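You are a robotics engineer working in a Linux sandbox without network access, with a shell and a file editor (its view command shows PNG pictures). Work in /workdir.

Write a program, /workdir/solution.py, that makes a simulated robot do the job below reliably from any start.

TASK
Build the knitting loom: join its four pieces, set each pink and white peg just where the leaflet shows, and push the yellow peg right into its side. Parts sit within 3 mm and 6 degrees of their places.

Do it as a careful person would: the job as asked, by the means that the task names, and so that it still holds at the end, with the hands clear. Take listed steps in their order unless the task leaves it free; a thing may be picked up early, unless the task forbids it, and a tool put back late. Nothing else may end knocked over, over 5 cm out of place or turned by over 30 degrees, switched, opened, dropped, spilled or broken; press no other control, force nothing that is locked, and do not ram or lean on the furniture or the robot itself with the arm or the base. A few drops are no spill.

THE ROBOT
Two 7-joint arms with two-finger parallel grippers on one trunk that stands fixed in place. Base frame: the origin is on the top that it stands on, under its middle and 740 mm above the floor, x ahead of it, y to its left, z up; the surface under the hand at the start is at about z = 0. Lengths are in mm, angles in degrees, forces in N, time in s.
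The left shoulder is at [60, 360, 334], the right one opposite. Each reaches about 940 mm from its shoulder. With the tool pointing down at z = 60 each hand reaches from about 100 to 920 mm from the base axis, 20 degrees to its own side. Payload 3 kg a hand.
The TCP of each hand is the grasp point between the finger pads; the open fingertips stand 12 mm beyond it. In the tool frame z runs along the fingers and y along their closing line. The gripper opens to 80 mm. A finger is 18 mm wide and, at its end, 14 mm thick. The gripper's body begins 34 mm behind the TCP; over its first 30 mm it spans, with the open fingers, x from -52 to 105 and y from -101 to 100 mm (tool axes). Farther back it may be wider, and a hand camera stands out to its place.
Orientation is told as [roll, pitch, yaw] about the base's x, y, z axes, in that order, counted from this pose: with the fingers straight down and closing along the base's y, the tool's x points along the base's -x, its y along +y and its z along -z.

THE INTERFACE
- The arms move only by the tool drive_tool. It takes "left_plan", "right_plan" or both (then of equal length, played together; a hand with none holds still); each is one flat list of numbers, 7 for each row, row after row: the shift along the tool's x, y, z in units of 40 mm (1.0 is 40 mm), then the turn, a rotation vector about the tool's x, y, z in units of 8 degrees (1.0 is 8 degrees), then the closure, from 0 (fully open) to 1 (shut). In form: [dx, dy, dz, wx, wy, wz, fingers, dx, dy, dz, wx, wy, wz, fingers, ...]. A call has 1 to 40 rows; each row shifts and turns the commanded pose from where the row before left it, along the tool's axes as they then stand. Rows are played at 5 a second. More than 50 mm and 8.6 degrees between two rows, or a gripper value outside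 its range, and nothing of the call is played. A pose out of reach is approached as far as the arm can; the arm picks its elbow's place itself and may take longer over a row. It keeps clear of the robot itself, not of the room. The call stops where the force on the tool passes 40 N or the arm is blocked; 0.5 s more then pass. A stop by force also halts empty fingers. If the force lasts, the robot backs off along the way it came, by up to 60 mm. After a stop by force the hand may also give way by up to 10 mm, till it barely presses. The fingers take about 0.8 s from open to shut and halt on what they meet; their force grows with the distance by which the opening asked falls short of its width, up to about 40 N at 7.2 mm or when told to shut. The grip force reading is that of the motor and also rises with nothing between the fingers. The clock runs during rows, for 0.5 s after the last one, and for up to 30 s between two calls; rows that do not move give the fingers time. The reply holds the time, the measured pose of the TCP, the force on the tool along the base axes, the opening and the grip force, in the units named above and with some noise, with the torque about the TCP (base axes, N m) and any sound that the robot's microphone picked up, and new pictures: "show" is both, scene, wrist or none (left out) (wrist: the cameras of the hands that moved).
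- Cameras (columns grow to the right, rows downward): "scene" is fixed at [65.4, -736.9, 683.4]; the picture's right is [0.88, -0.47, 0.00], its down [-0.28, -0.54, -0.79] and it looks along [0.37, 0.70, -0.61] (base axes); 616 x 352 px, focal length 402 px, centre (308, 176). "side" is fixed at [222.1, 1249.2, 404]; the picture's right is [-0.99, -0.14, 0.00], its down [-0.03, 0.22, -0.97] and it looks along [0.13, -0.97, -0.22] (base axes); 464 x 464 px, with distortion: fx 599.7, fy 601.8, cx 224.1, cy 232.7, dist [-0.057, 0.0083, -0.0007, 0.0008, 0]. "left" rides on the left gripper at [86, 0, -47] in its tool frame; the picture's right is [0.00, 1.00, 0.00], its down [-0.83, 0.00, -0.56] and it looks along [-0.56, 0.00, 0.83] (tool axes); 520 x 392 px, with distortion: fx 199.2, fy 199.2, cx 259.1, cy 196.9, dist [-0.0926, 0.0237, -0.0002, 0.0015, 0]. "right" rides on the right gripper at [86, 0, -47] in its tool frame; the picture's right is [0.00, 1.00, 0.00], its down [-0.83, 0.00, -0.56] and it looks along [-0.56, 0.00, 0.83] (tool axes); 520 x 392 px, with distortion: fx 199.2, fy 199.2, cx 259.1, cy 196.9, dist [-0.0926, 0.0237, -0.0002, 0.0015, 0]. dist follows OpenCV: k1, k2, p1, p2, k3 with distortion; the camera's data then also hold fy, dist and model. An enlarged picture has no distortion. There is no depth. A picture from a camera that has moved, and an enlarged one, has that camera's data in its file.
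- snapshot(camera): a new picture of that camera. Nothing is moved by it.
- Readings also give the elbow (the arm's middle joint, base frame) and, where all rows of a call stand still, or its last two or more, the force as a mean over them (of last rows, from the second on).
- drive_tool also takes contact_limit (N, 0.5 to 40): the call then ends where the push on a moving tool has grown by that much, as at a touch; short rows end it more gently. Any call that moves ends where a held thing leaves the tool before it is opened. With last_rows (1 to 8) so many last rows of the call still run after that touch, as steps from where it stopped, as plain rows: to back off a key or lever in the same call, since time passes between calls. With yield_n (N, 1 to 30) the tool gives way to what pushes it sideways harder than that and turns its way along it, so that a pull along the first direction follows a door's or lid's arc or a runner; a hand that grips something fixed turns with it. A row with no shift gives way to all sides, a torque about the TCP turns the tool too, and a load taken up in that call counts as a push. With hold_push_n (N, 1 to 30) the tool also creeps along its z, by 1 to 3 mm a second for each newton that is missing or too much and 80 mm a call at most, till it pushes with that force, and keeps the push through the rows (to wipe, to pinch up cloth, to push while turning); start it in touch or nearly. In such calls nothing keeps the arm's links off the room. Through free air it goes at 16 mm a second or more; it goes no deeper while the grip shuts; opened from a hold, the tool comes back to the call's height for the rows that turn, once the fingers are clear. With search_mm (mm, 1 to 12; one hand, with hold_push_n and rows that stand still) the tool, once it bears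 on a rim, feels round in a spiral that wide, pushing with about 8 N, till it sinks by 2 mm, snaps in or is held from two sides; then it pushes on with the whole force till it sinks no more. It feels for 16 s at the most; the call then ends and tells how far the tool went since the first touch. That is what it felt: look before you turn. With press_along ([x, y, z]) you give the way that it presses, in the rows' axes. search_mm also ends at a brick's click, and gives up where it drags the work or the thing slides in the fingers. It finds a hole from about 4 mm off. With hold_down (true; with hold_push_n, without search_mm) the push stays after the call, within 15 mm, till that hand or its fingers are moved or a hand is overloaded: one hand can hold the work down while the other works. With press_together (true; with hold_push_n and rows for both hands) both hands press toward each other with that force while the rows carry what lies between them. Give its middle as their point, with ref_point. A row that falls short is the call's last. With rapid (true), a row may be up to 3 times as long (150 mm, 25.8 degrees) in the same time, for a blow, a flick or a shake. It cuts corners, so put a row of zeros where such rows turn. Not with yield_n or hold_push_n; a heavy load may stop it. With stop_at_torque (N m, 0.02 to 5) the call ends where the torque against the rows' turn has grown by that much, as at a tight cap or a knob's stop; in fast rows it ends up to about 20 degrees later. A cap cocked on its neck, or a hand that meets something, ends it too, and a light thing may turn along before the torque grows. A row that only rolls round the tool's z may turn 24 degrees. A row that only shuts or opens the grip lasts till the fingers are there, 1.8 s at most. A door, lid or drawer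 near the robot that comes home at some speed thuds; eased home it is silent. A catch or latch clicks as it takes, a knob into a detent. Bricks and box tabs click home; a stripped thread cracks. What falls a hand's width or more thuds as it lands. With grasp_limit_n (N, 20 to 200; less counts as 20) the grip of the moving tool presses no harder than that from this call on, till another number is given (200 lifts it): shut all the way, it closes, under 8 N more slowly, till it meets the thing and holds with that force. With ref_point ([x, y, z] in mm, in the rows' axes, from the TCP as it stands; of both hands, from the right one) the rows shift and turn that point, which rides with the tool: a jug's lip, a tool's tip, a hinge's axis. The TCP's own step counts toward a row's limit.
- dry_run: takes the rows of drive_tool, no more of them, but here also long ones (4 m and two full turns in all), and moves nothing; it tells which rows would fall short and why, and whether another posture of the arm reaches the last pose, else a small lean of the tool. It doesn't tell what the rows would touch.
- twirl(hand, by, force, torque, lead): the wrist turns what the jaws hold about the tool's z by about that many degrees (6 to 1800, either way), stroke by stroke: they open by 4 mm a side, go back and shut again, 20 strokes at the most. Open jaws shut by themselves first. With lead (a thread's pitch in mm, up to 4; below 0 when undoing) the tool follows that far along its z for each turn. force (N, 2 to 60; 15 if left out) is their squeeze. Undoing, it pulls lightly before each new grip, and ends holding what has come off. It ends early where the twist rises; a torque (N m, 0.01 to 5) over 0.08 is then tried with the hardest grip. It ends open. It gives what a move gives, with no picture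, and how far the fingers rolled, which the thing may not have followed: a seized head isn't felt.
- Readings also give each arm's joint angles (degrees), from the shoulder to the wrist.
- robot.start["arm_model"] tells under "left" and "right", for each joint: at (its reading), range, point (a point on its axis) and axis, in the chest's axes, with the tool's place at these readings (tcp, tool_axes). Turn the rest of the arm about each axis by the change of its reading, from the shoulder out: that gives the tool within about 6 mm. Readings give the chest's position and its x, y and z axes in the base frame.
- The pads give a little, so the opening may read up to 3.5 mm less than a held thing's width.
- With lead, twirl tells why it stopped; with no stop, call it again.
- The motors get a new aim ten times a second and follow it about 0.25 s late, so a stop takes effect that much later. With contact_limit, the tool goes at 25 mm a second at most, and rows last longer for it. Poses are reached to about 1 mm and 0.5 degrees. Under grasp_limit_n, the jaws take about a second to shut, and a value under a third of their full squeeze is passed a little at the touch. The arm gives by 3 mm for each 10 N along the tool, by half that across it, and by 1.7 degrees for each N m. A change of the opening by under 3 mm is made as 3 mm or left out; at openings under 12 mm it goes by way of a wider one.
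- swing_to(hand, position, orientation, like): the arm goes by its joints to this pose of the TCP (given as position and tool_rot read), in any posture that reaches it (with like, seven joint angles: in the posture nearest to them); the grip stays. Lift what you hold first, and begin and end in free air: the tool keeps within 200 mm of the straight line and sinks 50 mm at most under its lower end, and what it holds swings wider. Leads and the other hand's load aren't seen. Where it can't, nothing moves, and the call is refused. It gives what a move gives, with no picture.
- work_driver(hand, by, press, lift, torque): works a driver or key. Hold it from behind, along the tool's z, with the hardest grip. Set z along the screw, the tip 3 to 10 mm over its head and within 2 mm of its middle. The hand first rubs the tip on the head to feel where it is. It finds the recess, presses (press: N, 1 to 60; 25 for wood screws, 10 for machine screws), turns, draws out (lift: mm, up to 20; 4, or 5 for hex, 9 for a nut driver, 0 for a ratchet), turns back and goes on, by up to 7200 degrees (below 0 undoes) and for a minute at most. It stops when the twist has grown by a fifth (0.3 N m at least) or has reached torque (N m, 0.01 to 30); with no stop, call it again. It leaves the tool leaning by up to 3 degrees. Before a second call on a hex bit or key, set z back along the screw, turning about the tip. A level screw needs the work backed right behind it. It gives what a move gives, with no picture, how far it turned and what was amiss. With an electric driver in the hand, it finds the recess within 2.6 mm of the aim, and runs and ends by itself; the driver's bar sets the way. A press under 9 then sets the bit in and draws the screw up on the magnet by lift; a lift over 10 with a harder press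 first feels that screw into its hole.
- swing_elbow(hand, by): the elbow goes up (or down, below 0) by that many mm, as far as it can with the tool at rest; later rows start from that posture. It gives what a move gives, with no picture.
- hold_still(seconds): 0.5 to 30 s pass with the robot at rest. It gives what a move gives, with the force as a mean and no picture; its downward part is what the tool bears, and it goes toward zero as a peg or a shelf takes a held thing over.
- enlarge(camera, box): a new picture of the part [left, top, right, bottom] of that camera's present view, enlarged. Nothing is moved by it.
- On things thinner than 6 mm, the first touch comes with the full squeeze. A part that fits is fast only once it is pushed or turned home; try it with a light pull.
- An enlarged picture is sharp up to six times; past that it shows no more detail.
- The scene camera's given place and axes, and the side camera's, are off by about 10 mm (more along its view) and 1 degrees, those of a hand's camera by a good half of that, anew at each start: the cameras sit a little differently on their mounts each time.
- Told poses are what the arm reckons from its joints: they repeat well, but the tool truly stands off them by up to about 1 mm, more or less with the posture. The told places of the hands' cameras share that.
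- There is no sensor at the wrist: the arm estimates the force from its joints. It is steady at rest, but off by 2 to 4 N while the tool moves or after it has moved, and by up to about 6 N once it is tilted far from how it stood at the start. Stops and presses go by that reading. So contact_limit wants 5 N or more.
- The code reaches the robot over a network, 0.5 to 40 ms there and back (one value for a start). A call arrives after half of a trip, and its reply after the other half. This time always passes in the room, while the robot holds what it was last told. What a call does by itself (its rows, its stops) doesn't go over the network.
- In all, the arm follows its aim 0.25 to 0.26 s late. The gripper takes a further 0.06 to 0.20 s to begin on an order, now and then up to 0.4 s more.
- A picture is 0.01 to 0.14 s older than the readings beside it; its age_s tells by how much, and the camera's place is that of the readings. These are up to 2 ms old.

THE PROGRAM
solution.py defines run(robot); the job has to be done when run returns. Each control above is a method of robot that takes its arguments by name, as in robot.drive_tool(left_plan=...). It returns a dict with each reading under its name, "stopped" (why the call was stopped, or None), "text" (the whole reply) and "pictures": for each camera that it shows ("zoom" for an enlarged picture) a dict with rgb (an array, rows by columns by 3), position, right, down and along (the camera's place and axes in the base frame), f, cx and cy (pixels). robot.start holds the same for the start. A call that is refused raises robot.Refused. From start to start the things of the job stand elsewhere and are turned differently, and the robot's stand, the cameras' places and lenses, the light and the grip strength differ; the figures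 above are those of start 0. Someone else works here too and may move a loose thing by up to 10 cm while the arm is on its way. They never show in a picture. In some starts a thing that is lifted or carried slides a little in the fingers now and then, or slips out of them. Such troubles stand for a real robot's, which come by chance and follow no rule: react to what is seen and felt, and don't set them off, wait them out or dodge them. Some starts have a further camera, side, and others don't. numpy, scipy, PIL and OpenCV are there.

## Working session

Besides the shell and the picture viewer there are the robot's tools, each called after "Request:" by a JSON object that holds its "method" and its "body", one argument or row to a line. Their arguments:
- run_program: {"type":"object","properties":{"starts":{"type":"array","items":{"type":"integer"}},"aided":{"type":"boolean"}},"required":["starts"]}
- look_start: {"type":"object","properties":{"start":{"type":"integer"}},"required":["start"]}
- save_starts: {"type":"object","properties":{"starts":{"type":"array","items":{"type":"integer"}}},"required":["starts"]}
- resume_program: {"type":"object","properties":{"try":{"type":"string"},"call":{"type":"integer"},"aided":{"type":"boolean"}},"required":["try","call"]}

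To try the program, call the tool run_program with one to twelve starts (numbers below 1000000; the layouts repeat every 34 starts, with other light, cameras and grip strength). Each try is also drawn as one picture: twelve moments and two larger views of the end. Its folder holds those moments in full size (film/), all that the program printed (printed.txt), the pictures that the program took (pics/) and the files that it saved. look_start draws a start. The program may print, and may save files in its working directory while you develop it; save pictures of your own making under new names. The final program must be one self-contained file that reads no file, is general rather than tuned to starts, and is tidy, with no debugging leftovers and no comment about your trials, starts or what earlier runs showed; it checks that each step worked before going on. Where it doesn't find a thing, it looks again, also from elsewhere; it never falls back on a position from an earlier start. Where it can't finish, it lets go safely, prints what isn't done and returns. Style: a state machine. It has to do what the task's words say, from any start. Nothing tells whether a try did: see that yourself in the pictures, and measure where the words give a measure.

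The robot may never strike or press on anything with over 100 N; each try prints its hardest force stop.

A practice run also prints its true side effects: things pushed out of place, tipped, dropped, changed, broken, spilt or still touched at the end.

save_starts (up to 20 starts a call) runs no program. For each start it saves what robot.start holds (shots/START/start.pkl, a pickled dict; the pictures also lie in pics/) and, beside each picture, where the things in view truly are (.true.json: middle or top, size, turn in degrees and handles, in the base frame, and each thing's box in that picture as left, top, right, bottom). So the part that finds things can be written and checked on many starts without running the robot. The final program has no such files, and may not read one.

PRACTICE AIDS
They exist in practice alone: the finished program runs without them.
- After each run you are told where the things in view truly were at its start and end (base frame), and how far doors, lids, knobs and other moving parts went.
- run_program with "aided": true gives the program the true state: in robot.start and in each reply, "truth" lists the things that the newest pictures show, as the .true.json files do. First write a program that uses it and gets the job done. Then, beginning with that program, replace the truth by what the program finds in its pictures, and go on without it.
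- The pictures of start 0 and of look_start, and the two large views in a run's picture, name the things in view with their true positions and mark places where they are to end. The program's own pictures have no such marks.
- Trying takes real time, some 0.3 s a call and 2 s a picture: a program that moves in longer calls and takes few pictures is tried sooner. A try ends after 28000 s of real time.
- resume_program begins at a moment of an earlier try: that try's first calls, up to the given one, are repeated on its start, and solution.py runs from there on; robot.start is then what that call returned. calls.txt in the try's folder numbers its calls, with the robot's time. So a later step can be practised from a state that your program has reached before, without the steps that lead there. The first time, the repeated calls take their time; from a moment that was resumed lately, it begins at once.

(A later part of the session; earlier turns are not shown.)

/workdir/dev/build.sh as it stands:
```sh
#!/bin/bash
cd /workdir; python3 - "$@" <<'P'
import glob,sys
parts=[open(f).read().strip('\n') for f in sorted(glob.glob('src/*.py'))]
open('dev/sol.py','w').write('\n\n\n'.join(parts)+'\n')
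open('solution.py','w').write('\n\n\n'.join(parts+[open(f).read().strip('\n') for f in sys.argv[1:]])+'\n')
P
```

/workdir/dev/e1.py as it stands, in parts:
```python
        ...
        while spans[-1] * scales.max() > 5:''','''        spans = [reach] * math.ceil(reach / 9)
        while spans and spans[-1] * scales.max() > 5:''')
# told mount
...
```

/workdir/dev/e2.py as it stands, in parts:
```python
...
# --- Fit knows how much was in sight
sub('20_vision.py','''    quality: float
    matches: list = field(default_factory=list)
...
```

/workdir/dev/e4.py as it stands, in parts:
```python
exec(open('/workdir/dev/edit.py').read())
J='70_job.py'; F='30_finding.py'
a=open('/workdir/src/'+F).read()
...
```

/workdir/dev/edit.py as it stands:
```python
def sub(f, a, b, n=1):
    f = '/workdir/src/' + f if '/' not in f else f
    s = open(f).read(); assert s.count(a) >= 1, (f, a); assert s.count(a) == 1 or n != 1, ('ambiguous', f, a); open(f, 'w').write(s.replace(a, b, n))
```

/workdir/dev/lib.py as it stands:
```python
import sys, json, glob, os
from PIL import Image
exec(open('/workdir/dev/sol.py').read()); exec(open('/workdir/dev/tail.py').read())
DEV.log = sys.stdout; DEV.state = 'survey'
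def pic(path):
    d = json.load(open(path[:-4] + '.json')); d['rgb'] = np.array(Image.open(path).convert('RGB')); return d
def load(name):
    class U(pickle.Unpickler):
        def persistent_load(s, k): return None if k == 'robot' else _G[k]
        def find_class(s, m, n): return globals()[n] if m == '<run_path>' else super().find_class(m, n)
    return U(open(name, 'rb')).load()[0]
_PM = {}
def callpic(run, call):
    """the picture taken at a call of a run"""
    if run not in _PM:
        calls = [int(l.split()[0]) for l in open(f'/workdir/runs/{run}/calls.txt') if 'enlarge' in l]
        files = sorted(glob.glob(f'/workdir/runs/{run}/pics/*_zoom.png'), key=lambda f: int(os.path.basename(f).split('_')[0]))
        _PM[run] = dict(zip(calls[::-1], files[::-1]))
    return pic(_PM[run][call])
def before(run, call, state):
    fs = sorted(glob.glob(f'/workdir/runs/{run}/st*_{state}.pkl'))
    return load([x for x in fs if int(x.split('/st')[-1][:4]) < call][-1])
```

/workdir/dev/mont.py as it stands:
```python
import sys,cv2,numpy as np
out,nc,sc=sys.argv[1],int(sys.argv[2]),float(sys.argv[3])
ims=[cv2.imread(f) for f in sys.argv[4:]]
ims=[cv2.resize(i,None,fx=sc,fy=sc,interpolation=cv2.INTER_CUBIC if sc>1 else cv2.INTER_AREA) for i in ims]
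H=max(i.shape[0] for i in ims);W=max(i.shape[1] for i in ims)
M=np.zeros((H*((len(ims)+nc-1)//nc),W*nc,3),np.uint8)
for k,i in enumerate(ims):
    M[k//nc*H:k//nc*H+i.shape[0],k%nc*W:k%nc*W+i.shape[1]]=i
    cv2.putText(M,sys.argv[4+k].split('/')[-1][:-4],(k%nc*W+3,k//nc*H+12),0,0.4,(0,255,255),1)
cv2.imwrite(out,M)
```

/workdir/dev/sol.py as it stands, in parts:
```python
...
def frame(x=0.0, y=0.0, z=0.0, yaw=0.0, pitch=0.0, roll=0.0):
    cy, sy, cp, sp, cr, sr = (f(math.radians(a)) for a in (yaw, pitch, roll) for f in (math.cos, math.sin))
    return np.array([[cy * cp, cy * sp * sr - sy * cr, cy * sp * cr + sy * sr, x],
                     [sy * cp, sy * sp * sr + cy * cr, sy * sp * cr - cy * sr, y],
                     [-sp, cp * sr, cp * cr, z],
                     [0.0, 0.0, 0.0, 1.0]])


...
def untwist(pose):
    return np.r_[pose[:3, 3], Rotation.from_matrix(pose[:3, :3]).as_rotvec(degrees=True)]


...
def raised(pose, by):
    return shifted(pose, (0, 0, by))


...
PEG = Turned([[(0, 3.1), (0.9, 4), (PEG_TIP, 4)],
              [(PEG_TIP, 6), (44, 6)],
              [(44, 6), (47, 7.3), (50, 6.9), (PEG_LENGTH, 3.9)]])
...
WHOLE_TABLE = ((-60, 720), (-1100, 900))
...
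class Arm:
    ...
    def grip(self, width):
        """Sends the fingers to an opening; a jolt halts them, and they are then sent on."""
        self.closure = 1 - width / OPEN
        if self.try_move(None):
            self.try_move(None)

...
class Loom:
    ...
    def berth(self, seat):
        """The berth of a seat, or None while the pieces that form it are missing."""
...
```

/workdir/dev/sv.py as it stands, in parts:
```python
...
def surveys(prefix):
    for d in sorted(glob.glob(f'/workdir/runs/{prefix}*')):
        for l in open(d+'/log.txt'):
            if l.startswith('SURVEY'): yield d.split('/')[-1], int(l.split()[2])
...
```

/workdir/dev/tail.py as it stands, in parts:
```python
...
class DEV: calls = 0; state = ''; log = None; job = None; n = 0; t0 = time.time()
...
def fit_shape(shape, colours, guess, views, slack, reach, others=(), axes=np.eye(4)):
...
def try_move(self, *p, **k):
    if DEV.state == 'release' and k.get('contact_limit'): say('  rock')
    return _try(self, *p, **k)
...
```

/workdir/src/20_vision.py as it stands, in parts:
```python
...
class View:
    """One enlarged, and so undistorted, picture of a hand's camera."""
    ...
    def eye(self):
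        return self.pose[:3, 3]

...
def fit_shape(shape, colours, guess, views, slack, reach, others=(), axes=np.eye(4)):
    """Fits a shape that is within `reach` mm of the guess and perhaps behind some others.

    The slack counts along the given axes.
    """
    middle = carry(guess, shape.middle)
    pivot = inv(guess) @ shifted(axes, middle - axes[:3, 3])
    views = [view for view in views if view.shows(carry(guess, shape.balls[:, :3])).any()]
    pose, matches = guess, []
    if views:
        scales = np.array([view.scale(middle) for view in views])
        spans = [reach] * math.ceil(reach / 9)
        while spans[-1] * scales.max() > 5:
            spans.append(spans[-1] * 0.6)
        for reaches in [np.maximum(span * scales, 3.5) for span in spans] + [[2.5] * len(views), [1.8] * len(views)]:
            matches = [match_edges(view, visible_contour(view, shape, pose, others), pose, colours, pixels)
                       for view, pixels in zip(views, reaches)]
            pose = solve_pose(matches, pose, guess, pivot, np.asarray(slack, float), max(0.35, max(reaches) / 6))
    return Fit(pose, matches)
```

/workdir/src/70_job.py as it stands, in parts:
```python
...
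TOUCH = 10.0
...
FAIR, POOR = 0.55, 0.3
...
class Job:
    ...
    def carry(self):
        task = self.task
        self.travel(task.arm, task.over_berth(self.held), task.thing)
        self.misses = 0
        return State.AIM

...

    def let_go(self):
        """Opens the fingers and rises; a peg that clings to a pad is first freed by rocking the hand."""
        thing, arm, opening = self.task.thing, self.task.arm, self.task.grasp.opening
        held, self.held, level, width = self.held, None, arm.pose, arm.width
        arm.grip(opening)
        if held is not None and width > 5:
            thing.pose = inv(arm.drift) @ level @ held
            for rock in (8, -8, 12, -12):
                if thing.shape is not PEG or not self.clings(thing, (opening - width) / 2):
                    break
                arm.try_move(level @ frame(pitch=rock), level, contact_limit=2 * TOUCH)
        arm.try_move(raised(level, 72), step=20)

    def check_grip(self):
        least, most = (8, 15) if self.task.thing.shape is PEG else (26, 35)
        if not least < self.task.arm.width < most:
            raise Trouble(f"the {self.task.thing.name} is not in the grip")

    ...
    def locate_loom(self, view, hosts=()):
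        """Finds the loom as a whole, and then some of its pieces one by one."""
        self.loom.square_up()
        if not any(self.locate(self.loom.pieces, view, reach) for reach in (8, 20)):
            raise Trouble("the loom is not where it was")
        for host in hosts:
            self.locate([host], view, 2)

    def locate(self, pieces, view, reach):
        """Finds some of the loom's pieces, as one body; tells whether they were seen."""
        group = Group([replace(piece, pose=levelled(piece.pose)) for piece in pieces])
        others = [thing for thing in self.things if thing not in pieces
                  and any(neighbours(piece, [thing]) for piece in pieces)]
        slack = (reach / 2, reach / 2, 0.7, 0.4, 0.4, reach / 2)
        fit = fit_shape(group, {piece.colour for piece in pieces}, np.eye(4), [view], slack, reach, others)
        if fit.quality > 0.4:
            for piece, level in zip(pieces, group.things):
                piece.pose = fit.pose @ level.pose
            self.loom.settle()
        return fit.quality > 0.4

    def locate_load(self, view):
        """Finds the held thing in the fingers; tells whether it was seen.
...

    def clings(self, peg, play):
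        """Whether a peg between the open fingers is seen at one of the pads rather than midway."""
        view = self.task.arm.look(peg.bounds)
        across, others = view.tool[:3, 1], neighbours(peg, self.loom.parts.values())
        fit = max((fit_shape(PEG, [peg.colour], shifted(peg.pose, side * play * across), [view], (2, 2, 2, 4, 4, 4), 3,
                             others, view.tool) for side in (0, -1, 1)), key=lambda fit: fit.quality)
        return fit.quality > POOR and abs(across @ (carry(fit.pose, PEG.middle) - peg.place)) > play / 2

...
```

View /tmp/m.jpg

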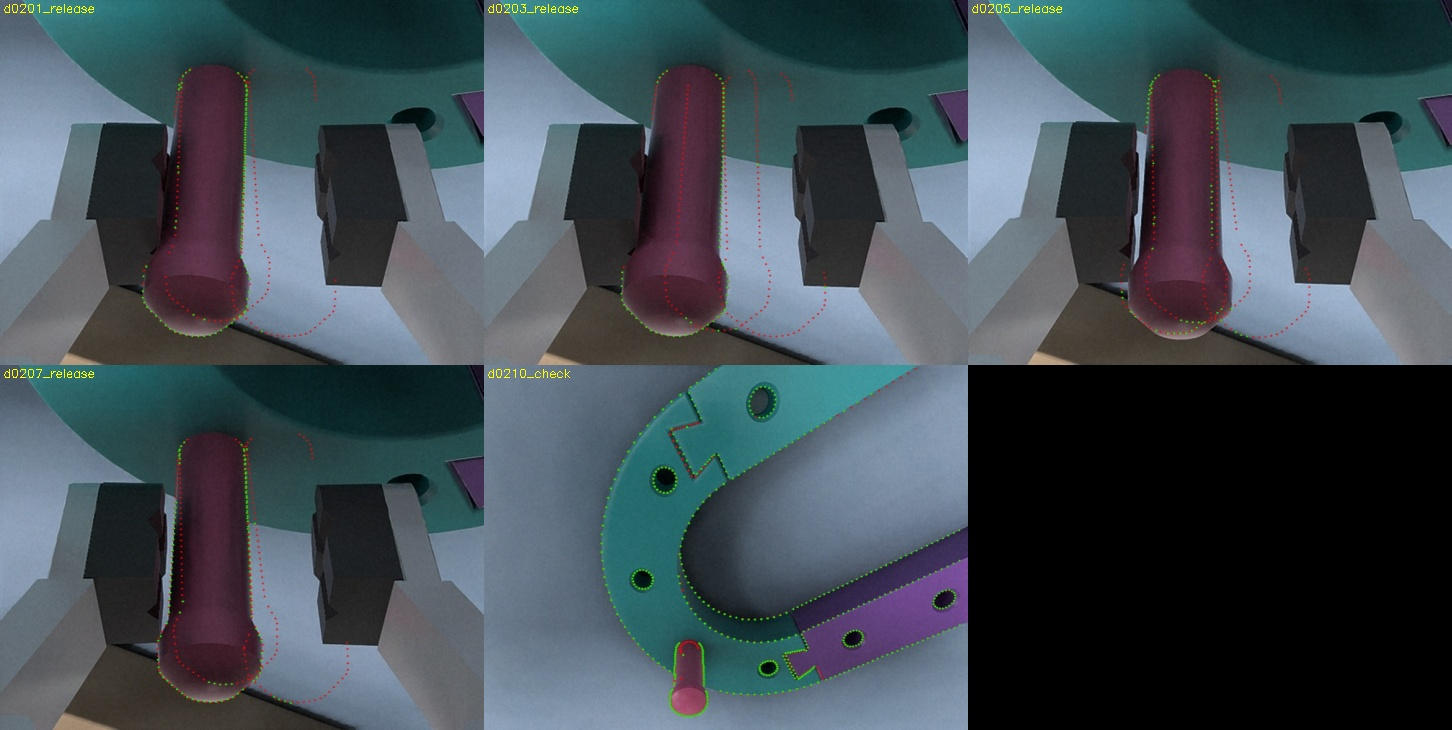

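```bash
cd /workdir && cat > /tmp/e.py <<'E'
exec(open('/workdir/dev/edit.py').read())
J='70_job.py'
def between(a,b): 
    s=open('/workdir/src/70_job.py').read(); i=s.index(a); return s[i:s.index(b,i)]
sub(J,between('    def let_go(self):','    def check_grip(self):'),'''    def let_go(self):
        """Opens the fingers and rises; a peg that clings to a pad is first freed by rocking the hand."""
        thing, arm, opening = self.task.thing, self.task.arm, self.task.grasp.opening
        held, self.held, level, width = self.held, None, arm.pose, arm.width
        arm.grip(opening)
        play = (opening - width) / 2
        for rock in (8, 10, 12) if held is not None and width > 5 else ():
            thing.pose = inv(arm.drift) @ level @ held
            aside = self.offside(thing, play) if thing.shape is PEG else 0
            if abs(aside) < max(play / 2, 1):
                break
            rocked = [level @ frame(pitch=rock), level @ frame(pitch=-rock), level]
            level = level @ frame(y=0.7 * aside)
            arm.try_move(*rocked, level, contact_limit=2 * TOUCH)
        arm.try_move(raised(level, 72), step=20)

''')
sub(J,'''    def clings(self, peg, play):
        """Whether a peg between the open fingers is seen at one of the pads rather than midway."""''','''    def offside(self, peg, play):
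        """How far along the closing line a peg has followed one of the fingers as they opened by `play` each."""''')
sub(J,'''        return fit.quality > POOR and abs(across @ (carry(fit.pose, PEG.middle) - peg.place)) > play / 2''','''        return across @ (carry(fit.pose, PEG.middle) - peg.place) if fit.quality > POOR else 0.0''')
E
python /tmp/e.py; bash dev/build.sh dev/tail.py; echo "/workdir/runs/038_start77/st0182_carry.pkl 0" > dev/resume.txt
```

```text
(no output)
```

Request:
{"method": "resume_program", "body": {
  "try": "038_start77",
  "call": 182
}}

```text
start 77: the program ran to its end; ended at 300 s after 19 calls; force stops 0; side effects: none; picture: runs/040_start77/film.png
truly, at the start (base frame, mm): knitting loom bar middle [213.0, -254.0, 11.0], turned 132.0 degrees; knitting loom bar middle [219.0, -402.0, 11.0], turned -57.0 degrees; knitting loom bend middle [361.0, -271.0, 11.0], turned -101.0 degrees; knitting loom bend middle [415.0, -514.0, 11.0], turned -90.0 degrees; loom peg middle [66.0, -184.0, 26.0], turned 152.0 degrees; loom peg middle [280.0, -78.0, 36.0], turned -113.0 degrees; loom peg middle [338.0, -55.0, 36.0], turned -113.0 degrees; loom peg middle [321.0, -95.0, 36.0], turned -113.0 degrees; loom peg middle [379.0, -72.0, 36.0], turned -113.0 degrees; loom peg middle [361.0, -113.0, 36.0], turned -113.0 degrees; loom peg middle [419.0, -90.0, 36.0], turned -113.0 degrees; loom peg middle [246.0, -723.0, 36.0], turned -92.0 degrees; loom peg middle [107.0, -685.0, 26.0], turned 58.0 degrees; loom peg middle [236.0, -640.0, 26.0], turned -63.0 degrees; loom peg middle [288.0, -769.0, 36.0], turned -92.0 degrees; loom peg middle [334.0, -726.0, 36.0], turned -92.0 degrees
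truly, at the end (base frame, mm): knitting loom bar middle [411.0, 145.0, 11.0], turned 45.0 degrees; knitting loom bar middle [340.0, 216.0, 11.0], turned 45.0 degrees; knitting loom bend middle [312.0, 117.0, 11.0], turned -135.0 degrees; knitting loom bend middle [439.0, 244.0, 11.0], turned 45.0 degrees; loom peg middle [316.0, 94.0, 34.0], turned 166.0 degrees; loom peg middle [280.0, -78.0, 36.0], turned -113.0 degrees; loom peg middle [338.0, -55.0, 36.0], turned -113.0 degrees; loom peg middle [321.0, -95.0, 36.0], turned -113.0 degrees; loom peg middle [379.0, -72.0, 36.0], turned -113.0 degrees; loom peg middle [361.0, -113.0, 36.0], turned -113.0 degrees; loom peg middle [419.0, -90.0, 36.0], turned -113.0 degrees; loom peg middle [246.0, -723.0, 36.0], turned -92.0 degrees; loom peg middle [107.0, -685.0, 26.0], turned 58.0 degrees; loom peg middle [236.0, -640.0, 26.0], turned -63.0 degrees; loom peg middle [288.0, -769.0, 36.0], turned -92.0 degrees; loom peg middle [334.0, -726.0, 36.0], turned -92.0 degrees
Not done: pink peg 1, white peg 1, pink peg 2, white peg 2, pink peg 3, white peg 3, pink peg 4, white peg 4, pink peg 5, white peg 5, pink peg 6, white peg 6, white peg 7, yellow peg
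tasks 6 setbacks 0 calls 201 clock 300.1 real 24
```

```bash
cd /workdir && awk '/RELEASE/,/PARK/' runs/040_start77/log.txt | cut -c1-200; echo "/workdir/runs/038_start45/st0542_carry.pkl" > dev/resume.txt
```

```text
RELEASE call 195 clock 291.6 real 17
      fit 197 T pink r 3 q 0.9 n 102 [-0.66  0.1   0.12] [ 0.57 -2.98  1.26]
      fit 197 T pink r 3 q 0.11 n 101 [0.62 2.1  0.41] [-0.42 -3.53  0.81]
      fit 197 T pink r 3 q 0.08 n 93 [ 1.01 -2.82  2.1 ] [-2.44  0.86 -0.02]
CHECK call 198 clock 294.1 real 20
      fit 199 G purple+teal r 8 q 0.89 n 430 [-0.02  0.15  0.03] [ 0.11 -0.61 -0.01]
      fit 199 G teal r 2 q 0.84 n 215 [-0.14  0.37 -0.04] [ 0.17  0.01 -0.08]
      fit 199 T pink r 6 q 1.0 n 87 [ 0.33 -0.05 -0.34] [ 0.06  0.47 -0.  ]
  seated pink peg 7 misfit 0.35 [ 0.07  0.09 -0.34]
CHOOSE call 199 clock 294.1 real 20
PARK call 199 clock 294.1 real 20
```

Request:
{"method": "resume_program", "body": {
  "try": "038_start45",
  "call": 542
}}

```text
start 45: the program ran to its end; ended at 824 s after 25 calls; force stops 0; side effects: none; picture: runs/041_start45/film.png
truly, at the start (base frame, mm): knitting loom bar middle [345.0, -493.0, 11.0], turned 168.0 degrees; knitting loom bar middle [424.0, -210.0, 11.0], turned 49.0 degrees; knitting loom bend middle [197.0, -258.0, 11.0], turned 151.0 degrees; knitting loom bend middle [353.0, -358.0, 11.0], turned 176.0 degrees; loom peg middle [267.0, -86.0, 26.0], turned -19.0 degrees; loom peg middle [326.0, -40.0, 36.0], turned -117.0 degrees; loom peg middle [385.0, -21.0, 36.0], turned -117.0 degrees; loom peg middle [366.0, -60.0, 36.0], turned -117.0 degrees; loom peg middle [425.0, -41.0, 36.0], turned -117.0 degrees; loom peg middle [383.0, -125.0, 6.0], turned 155.0 degrees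; loom peg middle [464.0, -60.0, 36.0], turned -117.0 degrees; loom peg middle [126.0, -509.0, 26.0], turned -82.0 degrees; loom peg middle [132.0, -668.0, 26.0], turned 108.0 degrees; loom peg middle [313.0, -608.0, 36.0], turned -90.0 degrees; loom peg middle [361.0, -732.0, 26.0], turned -175.0 degrees; loom peg middle [357.0, -608.0, 36.0], turned -90.0 degrees
truly, at the end (base frame, mm): knitting loom bar middle [382.0, 172.0, 11.0], turned -58.0 degrees; knitting loom bar middle [467.0, 223.0, 11.0], turned 122.0 degrees; knitting loom bend middle [378.0, 274.0, 11.0], turned 122.0 degrees; knitting loom bend middle [471.0, 121.0, 11.0], turned -59.0 degrees; loom peg middle [424.0, 287.0, 34.0], turned -3.0 degrees; loom peg middle [362.0, 204.0, 34.0], turned -136.0 degrees; loom peg middle [402.0, 140.0, 34.0], turned -131.0 degrees; loom peg middle [462.0, 99.0, 34.0], turned -109.0 degrees; loom peg middle [354.0, 276.0, 34.0], turned -94.0 degrees; loom peg middle [468.0, 223.0, 34.0], turned -84.0 degrees; loom peg middle [504.0, 156.0, 34.0], turned -146.0 degrees; loom peg middle [387.0, 296.0, 34.0], turned -51.0 degrees; loom peg middle [447.0, 256.0, 34.0], turned -119.0 degrees; loom peg middle [345.0, 239.0, 34.0], turned 19.0 degrees; loom peg middle [495.0, 119.0, 34.0], turned -71.0 degrees; loom peg middle [487.0, 191.0, 34.0], turned 26.0 degrees
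The loom is built.
tasks 22 setbacks 0 calls 567 clock 823.9 real 579
```

```bash
cd /workdir && cat runs/041_start45/log.txt | cut -c1-200 | grep -v 'fit .* T yellow r [23] ' | head -60; cd runs/041_start45; python ../../dev/mont.py /tmp/m.jpg 3 0.62 d0*aim.jpg d0*enter.jpg d0*seat.jpg d0*release.jpg d0*check.jpg d0*inspect.jpg
```

```text
CARRY call 542 clock 786.3 real 542
AIM call 543 clock 792.2 real 547
      fit 544 G purple+teal r 8 q 0.8 n 275 [-0.17 -0.23 -0.53] [ 0.   -0.14 -0.26]
      fit 544 G purple r 2 q 0.93 n 120 [-0.17  0.14 -0.44] [-0.23  0.56  0.15]
ENTER call 544 clock 792.2 real 548
      fit 546 G purple+teal r 8 q 0.77 n 151 [ 0.01 -0.07 -0.14] [-0.06 -0.12  0.04]
      fit 546 G purple r 2 q 0.83 n 93 [-0.85 -1.62  0.44] [-0.21  0.28  0.25]
    meas [ 0.31 -0.61 15.82  0.34 -0.47  0.31] F [-1.5  0.1  1.7] w 11.1
      fit 548 G purple+teal r 8 q 0.82 n 150 [ 0.3   0.53 -0.15] [-0.04 -0.16 -0.28]
      fit 548 G purple r 2 q 0.76 n 95 [-0.89 -1.39  0.33] [-0.22  0.14 -0.04]
    meas [ 0.19 -0.3  15.7  -0.04 -0.21 -0.1 ] F [-0.9  0.1  1.9] w 11.1
      fit 550 G purple+teal r 8 q 0.79 n 195 [ 2.06  2.19 -0.23] [-0.08 -0.19  0.59]
      fit 550 G purple r 2 q 0.72 n 93 [-0.66 -1.64  0.23] [-0.12  0.21  0.47]
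    meas [ 0.02 -0.76  9.15  1.26 -0.22  0.01] F [-2.3  1.2  1.5] w 11.1
SEAT call 550 clock 797.8 real 556
      fit 551 G purple+teal r 8 q 0.78 n 195 [ 0.15  0.39 -0.16] [-0.05 -0.22 -0.25]
      fit 551 G purple r 2 q 0.71 n 95 [-0.68 -1.6   0.26] [-0.09  0.14  0.38]
    meas [-0.03 -0.72  9.12  1.26 -0.24 -0.04] F [-2.3  1.2  1.5] w 11.1
      fit 553 G purple+teal r 8 q 0.86 n 205 [ 1.82  1.32 -0.37] [-0.11 -0.08 -0.23]
      fit 553 G purple r 2 q 0.81 n 90 [-0.28 -0.53 -0.15] [-0.08  0.08  0.09]
    meas [-0.13 -0.69 -0.47  0.83 -0.24 -0.01] F [-0.9  0.9  1.5] w 11.1
RELEASE call 553 clock 800.2 real 563
CHECK call 556 clock 802.7 real 566
      fit 557 G purple+teal r 8 q 0.8 n 339 [ 0.62  1.02 -0.63] [0.07 0.06 0.21]
      fit 557 G purple r 2 q 0.85 n 210 [-0.42 -0.03 -0.1 ] [-0.28  0.45 -0.13]
      fit 557 T yellow r 6 q 0.99 n 104 [-0.45 -0.27  1.29] [0.77 1.65 0.  ]
  seated yellow peg misfit 1.29 [-1.21  0.08  1.3 ]
CHOOSE call 557 clock 802.7 real 567
INSPECT call 557 clock 802.7 real 567
      fit 560 G purple+teal r 8 q 0.78 n 772 [-0.18 -0.74 -0.36] [-0.17  0.14 -0.21]
      fit 560 P purple r 4 q 0.78 n 202 [ 0.05 -0.55  0.52] [0.11 0.37 0.18]
      fit 560 P teal r 4 q 0.79 n 199 [-0.21 -0.13 -0.56] [ 0.05  0.08 -0.61]
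      fit 560 P teal r 4 q 0.86 n 146 [ 0.29 -0.68  0.07] [ 0.46  0.3  -0.57]
      fit 560 P teal r 4 q 0.87 n 219 [-0.01 -1.82  0.56] [0.25 0.21 0.4 ]
      fit 560 T pink r 4 q 0.96 n 92 [-0.    0.08  0.52] [ 0.17 -0.24 -0.  ]
      fit 560 T white r 4 q 0.91 n 88 [-0.1   0.18  0.38] [ 0.15  0.15 -0.  ]
      fit 560 T pink r 4 q 1.0 n 80 [-0.14  0.21  0.29] [0.13 0.07 0.  ]
      fit 560 T white r 4 q 1.0 n 77 [-0.27  0.06  0.34] [0.22 0.14 0.  ]
      fit 560 T pink r 4 q 1.0 n 84 [-0.31 -0.11 -0.17] [ 0.4   0.09 -0.  ]
      fit 560 T white r 4 q 0.97 n 87 [ 0.32  0.09 -0.23] [ 0.28  0.12 -0.  ]
      fit 560 T pink r 4 q 1.0 n 95 [ 0.42 -0.07  0.21] [-0.2  -0.03 -0.  ]
      fit 560 T white r 4 q 0.86 n 79 [0.2  0.01 0.49] [-0.49 -0.13 -0.  ]
      fit 560 T pink r 4 q 1.0 n 71 [0.43 0.14 0.4 ] [-0.35 -0.22 -0.  ]
      fit 560 T white r 4 q 0.96 n 98 [ 0.09 -0.02  0.23] [-0.49  0.07  0.  ]
      fit 560 T pink r 4 q 1.0 n 44 [0.32 0.57 0.65] [0.37 0.22 0.  ]
      fit 560 T white r 4 q 0.0 n 0 [ 0. -0.  0.] [-0. -0. -0.]
      fit 560 T pink r 4 q 1.0 n 82 [-0.08  0.21  0.47] [0.08 0.34 0.  ]
      fit 560 T white r 4 q 1.0 n 95 [0.16 0.04 0.11] [-0.06 -0.48  0.  ]
      fit 560 T yellow r 4 q 1.0 n 111 [ 0.28 -0.09  0.28] [-0.33  0.48  0.  ]
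      fit 565 G purple+teal r 8 q 0.78 n 738 [-1.05  0.4  -0.4 ] [0.16 0.05 0.01]
      fit 565 P teal r 4 q 0.87 n 211 [-0.22  0.92  0.37] [-0.25 -0.17  0.18]
      fit 565 T white r 4 q 1.0 n 81 [-0.13  0.07  0.03] [0.51 0.07 0.  ]
PARK call 565 clock 818.0 real 577
```

View /tmp/m.jpg

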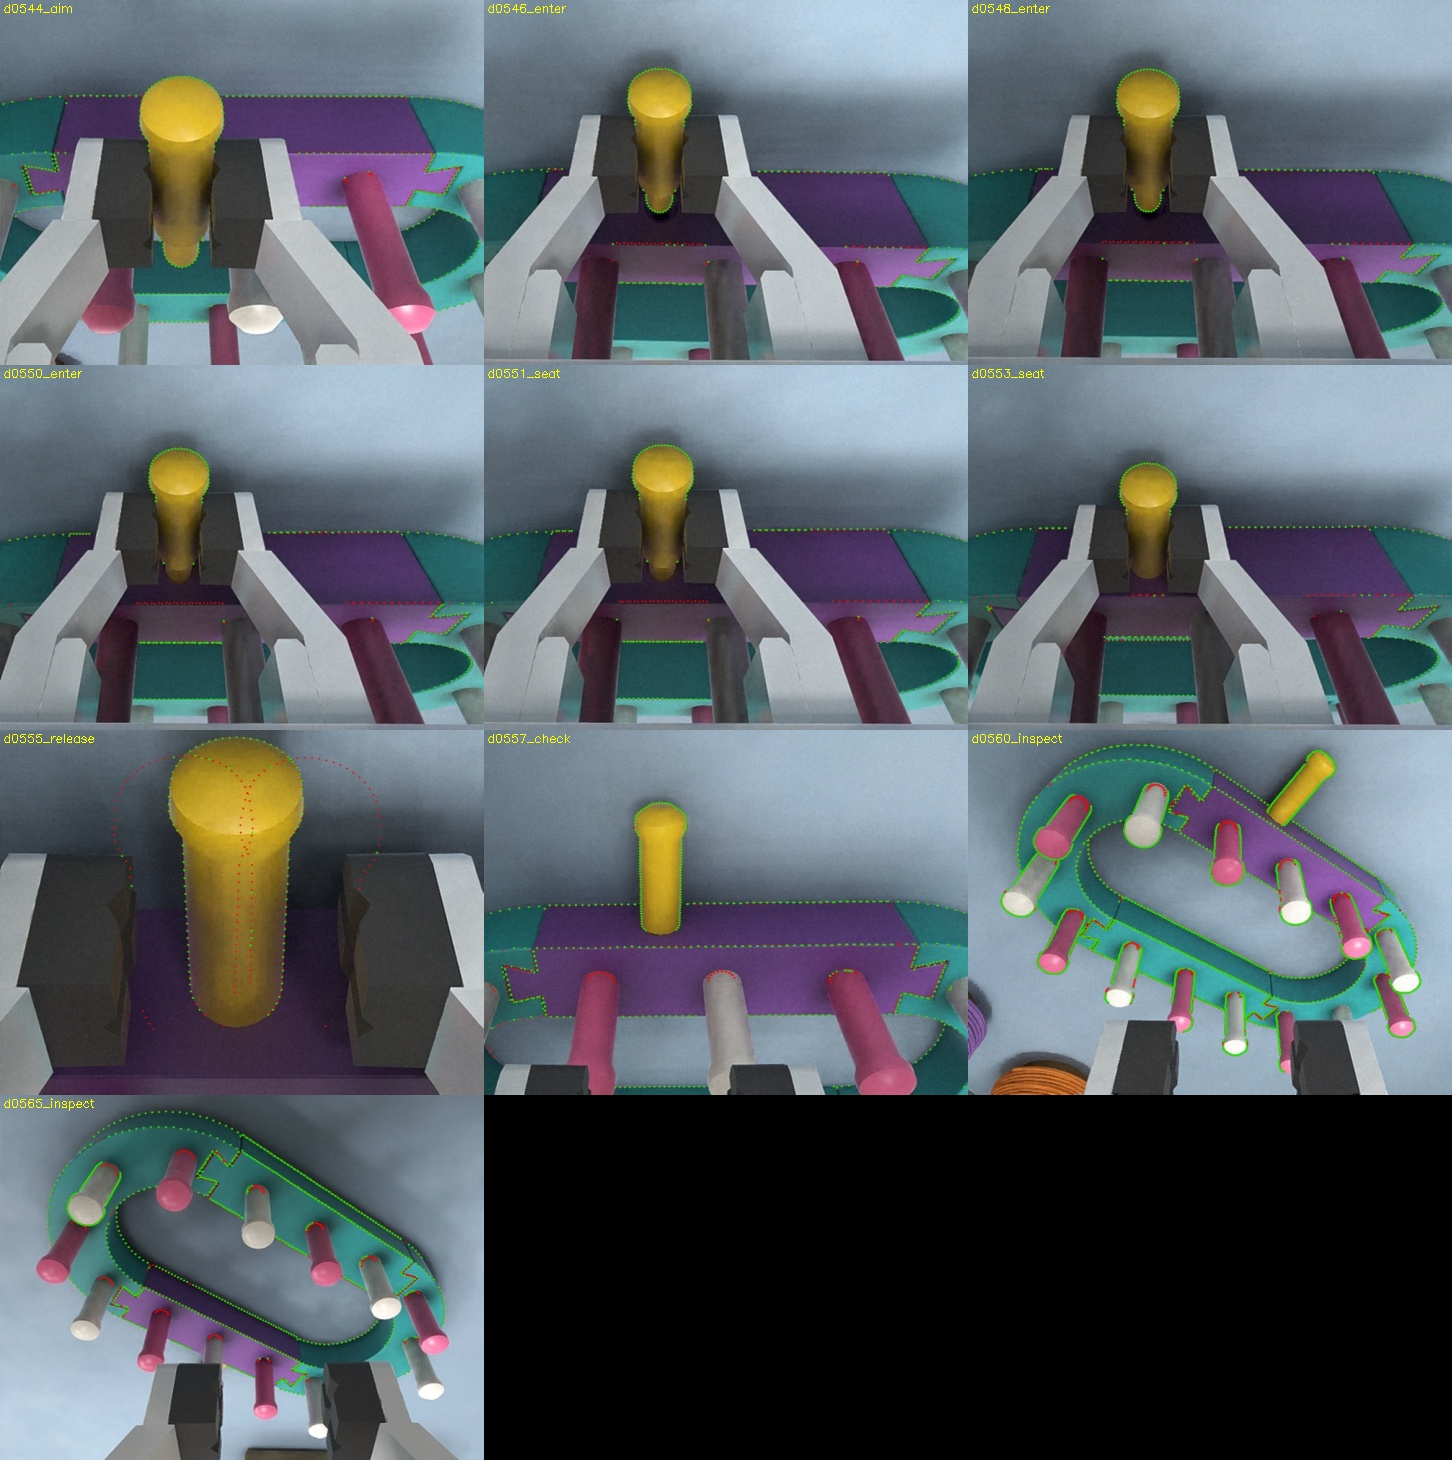

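```bash
cd /workdir && cat > /tmp/e.py <<'E'
exec(open('/workdir/dev/edit.py').read())
J='70_job.py'
sub('20_vision.py','''        while spans[-1] * scales.max() > 5:''','''        while spans and spans[-1] * scales.max() > 5:''')
sub('20_vision.py','''    The slack counts along the given axes.
''','''    The slack counts along the given axes.  With a reach of 0 the guess is only polished.
''')
sub(J,'''        fit = fit_shape(group, {piece.colour for piece in pieces}, np.eye(4), [view], slack, reach, others)
''','''        fit = max((fit_shape(group, {piece.colour for piece in pieces}, np.eye(4), [view], slack, span, others)
                   for span in (reach, 0)), key=lambda fit: fit.quality)
''')
E
python /tmp/e.py; bash dev/build.sh dev/tail.py; cat > /tmp/t1.py <<'E'
exec(open('/workdir/dev/lib.py').read())
os.chdir('/tmp'); DEV.state='x'
job=load('/workdir/runs/038_start45/st0542_carry.pkl'); t=job.task
for c in (544,546,548,550,551,553,557):
    p=pic(sorted(glob.glob('/workdir/runs/041_start45/pics/*_zoom.png'))[{544:0,546:1,548:2,550:3,551:4,553:5,557:7}[c]])
    v=View(p,t.arm.camera,None,11.1); DEV.calls=c
    DEV.state='survey'; job.locate_load(v); DEV.state='x'
    job.locate_loom(v,t.berth.hosts); print(untwist(inv(t.berth.pose)@t.thing.pose))
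E
python /tmp/t1.py
```

```text
      fit 544 G purple+teal r 8 q 0.8 n 275 [-0.17 -0.23 -0.53] [ 0.   -0.14 -0.26]
      fit 544 G purple+teal r 0 q 0.86 n 274 [-0.62 -0.44 -0.18] [-0.21 -0.08 -0.47]
      fit 544 G purple r 2 q 0.94 n 116 [ 0.35  0.25 -0.43] [-0.24  0.54  0.31]
      fit 544 G purple r 0 q 0.94 n 119 [ 0.31  0.23 -0.39] [-0.27  0.56  0.29]
[-42.21   0.2   23.72  -0.35   1.26  -0.51]
      fit 546 G purple+teal r 8 q 0.78 n 152 [ 0.36  0.17 -0.14] [-0.06 -0.11  0.2 ]
      fit 546 G purple+teal r 0 q 0.82 n 151 [ 0.   -0.46  0.01] [-0.17  0.    0.11]
      fit 546 G purple r 2 q 0.75 n 93 [-0.54 -1.02  0.44] [-0.17  0.14  0.13]
      fit 546 G purple r 0 q 0.75 n 93 [-0.54 -1.01  0.44] [-0.15  0.13  0.13]
[ 0.28 -0.49 15.66  0.13 -0.62  0.28]
      fit 548 G purple+teal r 8 q 0.83 n 148 [ 0.59  1.02 -0.14] [-0.05 -0.16 -0.12]
      fit 548 G purple+teal r 0 q 0.78 n 147 [ 0.62  1.16 -0.18] [-0.05 -0.15 -0.13]
      fit 548 G purple r 2 q 0.76 n 94 [-0.82 -1.34  0.32] [-0.22  0.16  0.01]
      fit 548 G purple r 0 q 0.93 n 92 [-0.34 -1.14  0.29] [-0.3   0.45  0.71]
[ 0.22 -0.57 16.46  0.69  0.1  -0.02]
      fit 550 G purple+teal r 8 q 0.78 n 195 [ 1.97  2.18 -0.23] [-0.07 -0.19  0.61]
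      fit 550 G purple+teal r 0 q 0.77 n 195 [ 1.53  1.39 -0.06] [-0.06 -0.27  0.11]
      fit 550 G purple r 2 q 0.73 n 92 [-0.66 -1.62  0.22] [-0.11  0.19  0.47]
      fit 550 G purple r 0 q 0.87 n 93 [-0.96 -2.43  0.61] [-0.28  0.53  0.5 ]
[ 0.45 -1.27  8.45  1.29  0.14  0.04]
      fit 551 G purple+teal r 8 q 0.79 n 194 [ 0.24  0.62 -0.17] [-0.05 -0.22 -0.38]
      fit 551 G purple+teal r 0 q 0.79 n 194 [ 0.23  0.65 -0.16] [-0.06 -0.22 -0.4 ]
      fit 551 G purple r 2 q 0.71 n 95 [-0.65 -1.67  0.26] [-0.11  0.17  0.38]
      fit 551 G purple r 0 q 0.75 n 91 [ 0.13 -0.83  0.07] [-0.24  0.54  0.99]
[-0.16 -0.51 10.37  1.84  0.17  0.04]
      fit 553 G purple+teal r 8 q 0.81 n 202 [ 1.66  1.13 -0.37] [-0.1  -0.1  -0.16]
      fit 553 G purple+teal r 0 q 0.86 n 203 [ 1.46  0.87 -0.29] [-0.13 -0.03 -0.17]
      fit 553 G purple r 2 q 0.84 n 90 [-0.05 -0.39 -0.14] [-0.06  0.08  0.16]
      fit 553 G purple r 0 q 0.79 n 92 [-0.1  -0.41 -0.11] [-0.08  0.08  0.14]
[-0.13 -0.74 -0.48  0.86 -0.26  0.01]
      fit 557 G purple+teal r 8 q 0.69 n 330 [ 0.77  1.13 -0.55] [ 0.12 -0.08  0.2 ]
      fit 557 G purple+teal r 0 q 0.69 n 329 [ 0.74  1.03 -0.46] [ 0.13 -0.15  0.15]
      fit 557 G purple r 2 q 0.81 n 205 [-0.41 -0.01 -0.11] [-0.28  0.46 -0.07]
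      fit 557 G purple r 0 q 0.81 n 206 [-0.42 -0.01 -0.1 ] [-0.29  0.46 -0.08]
[-72.57   0.54   1.66   0.9    0.19   0.02]
```

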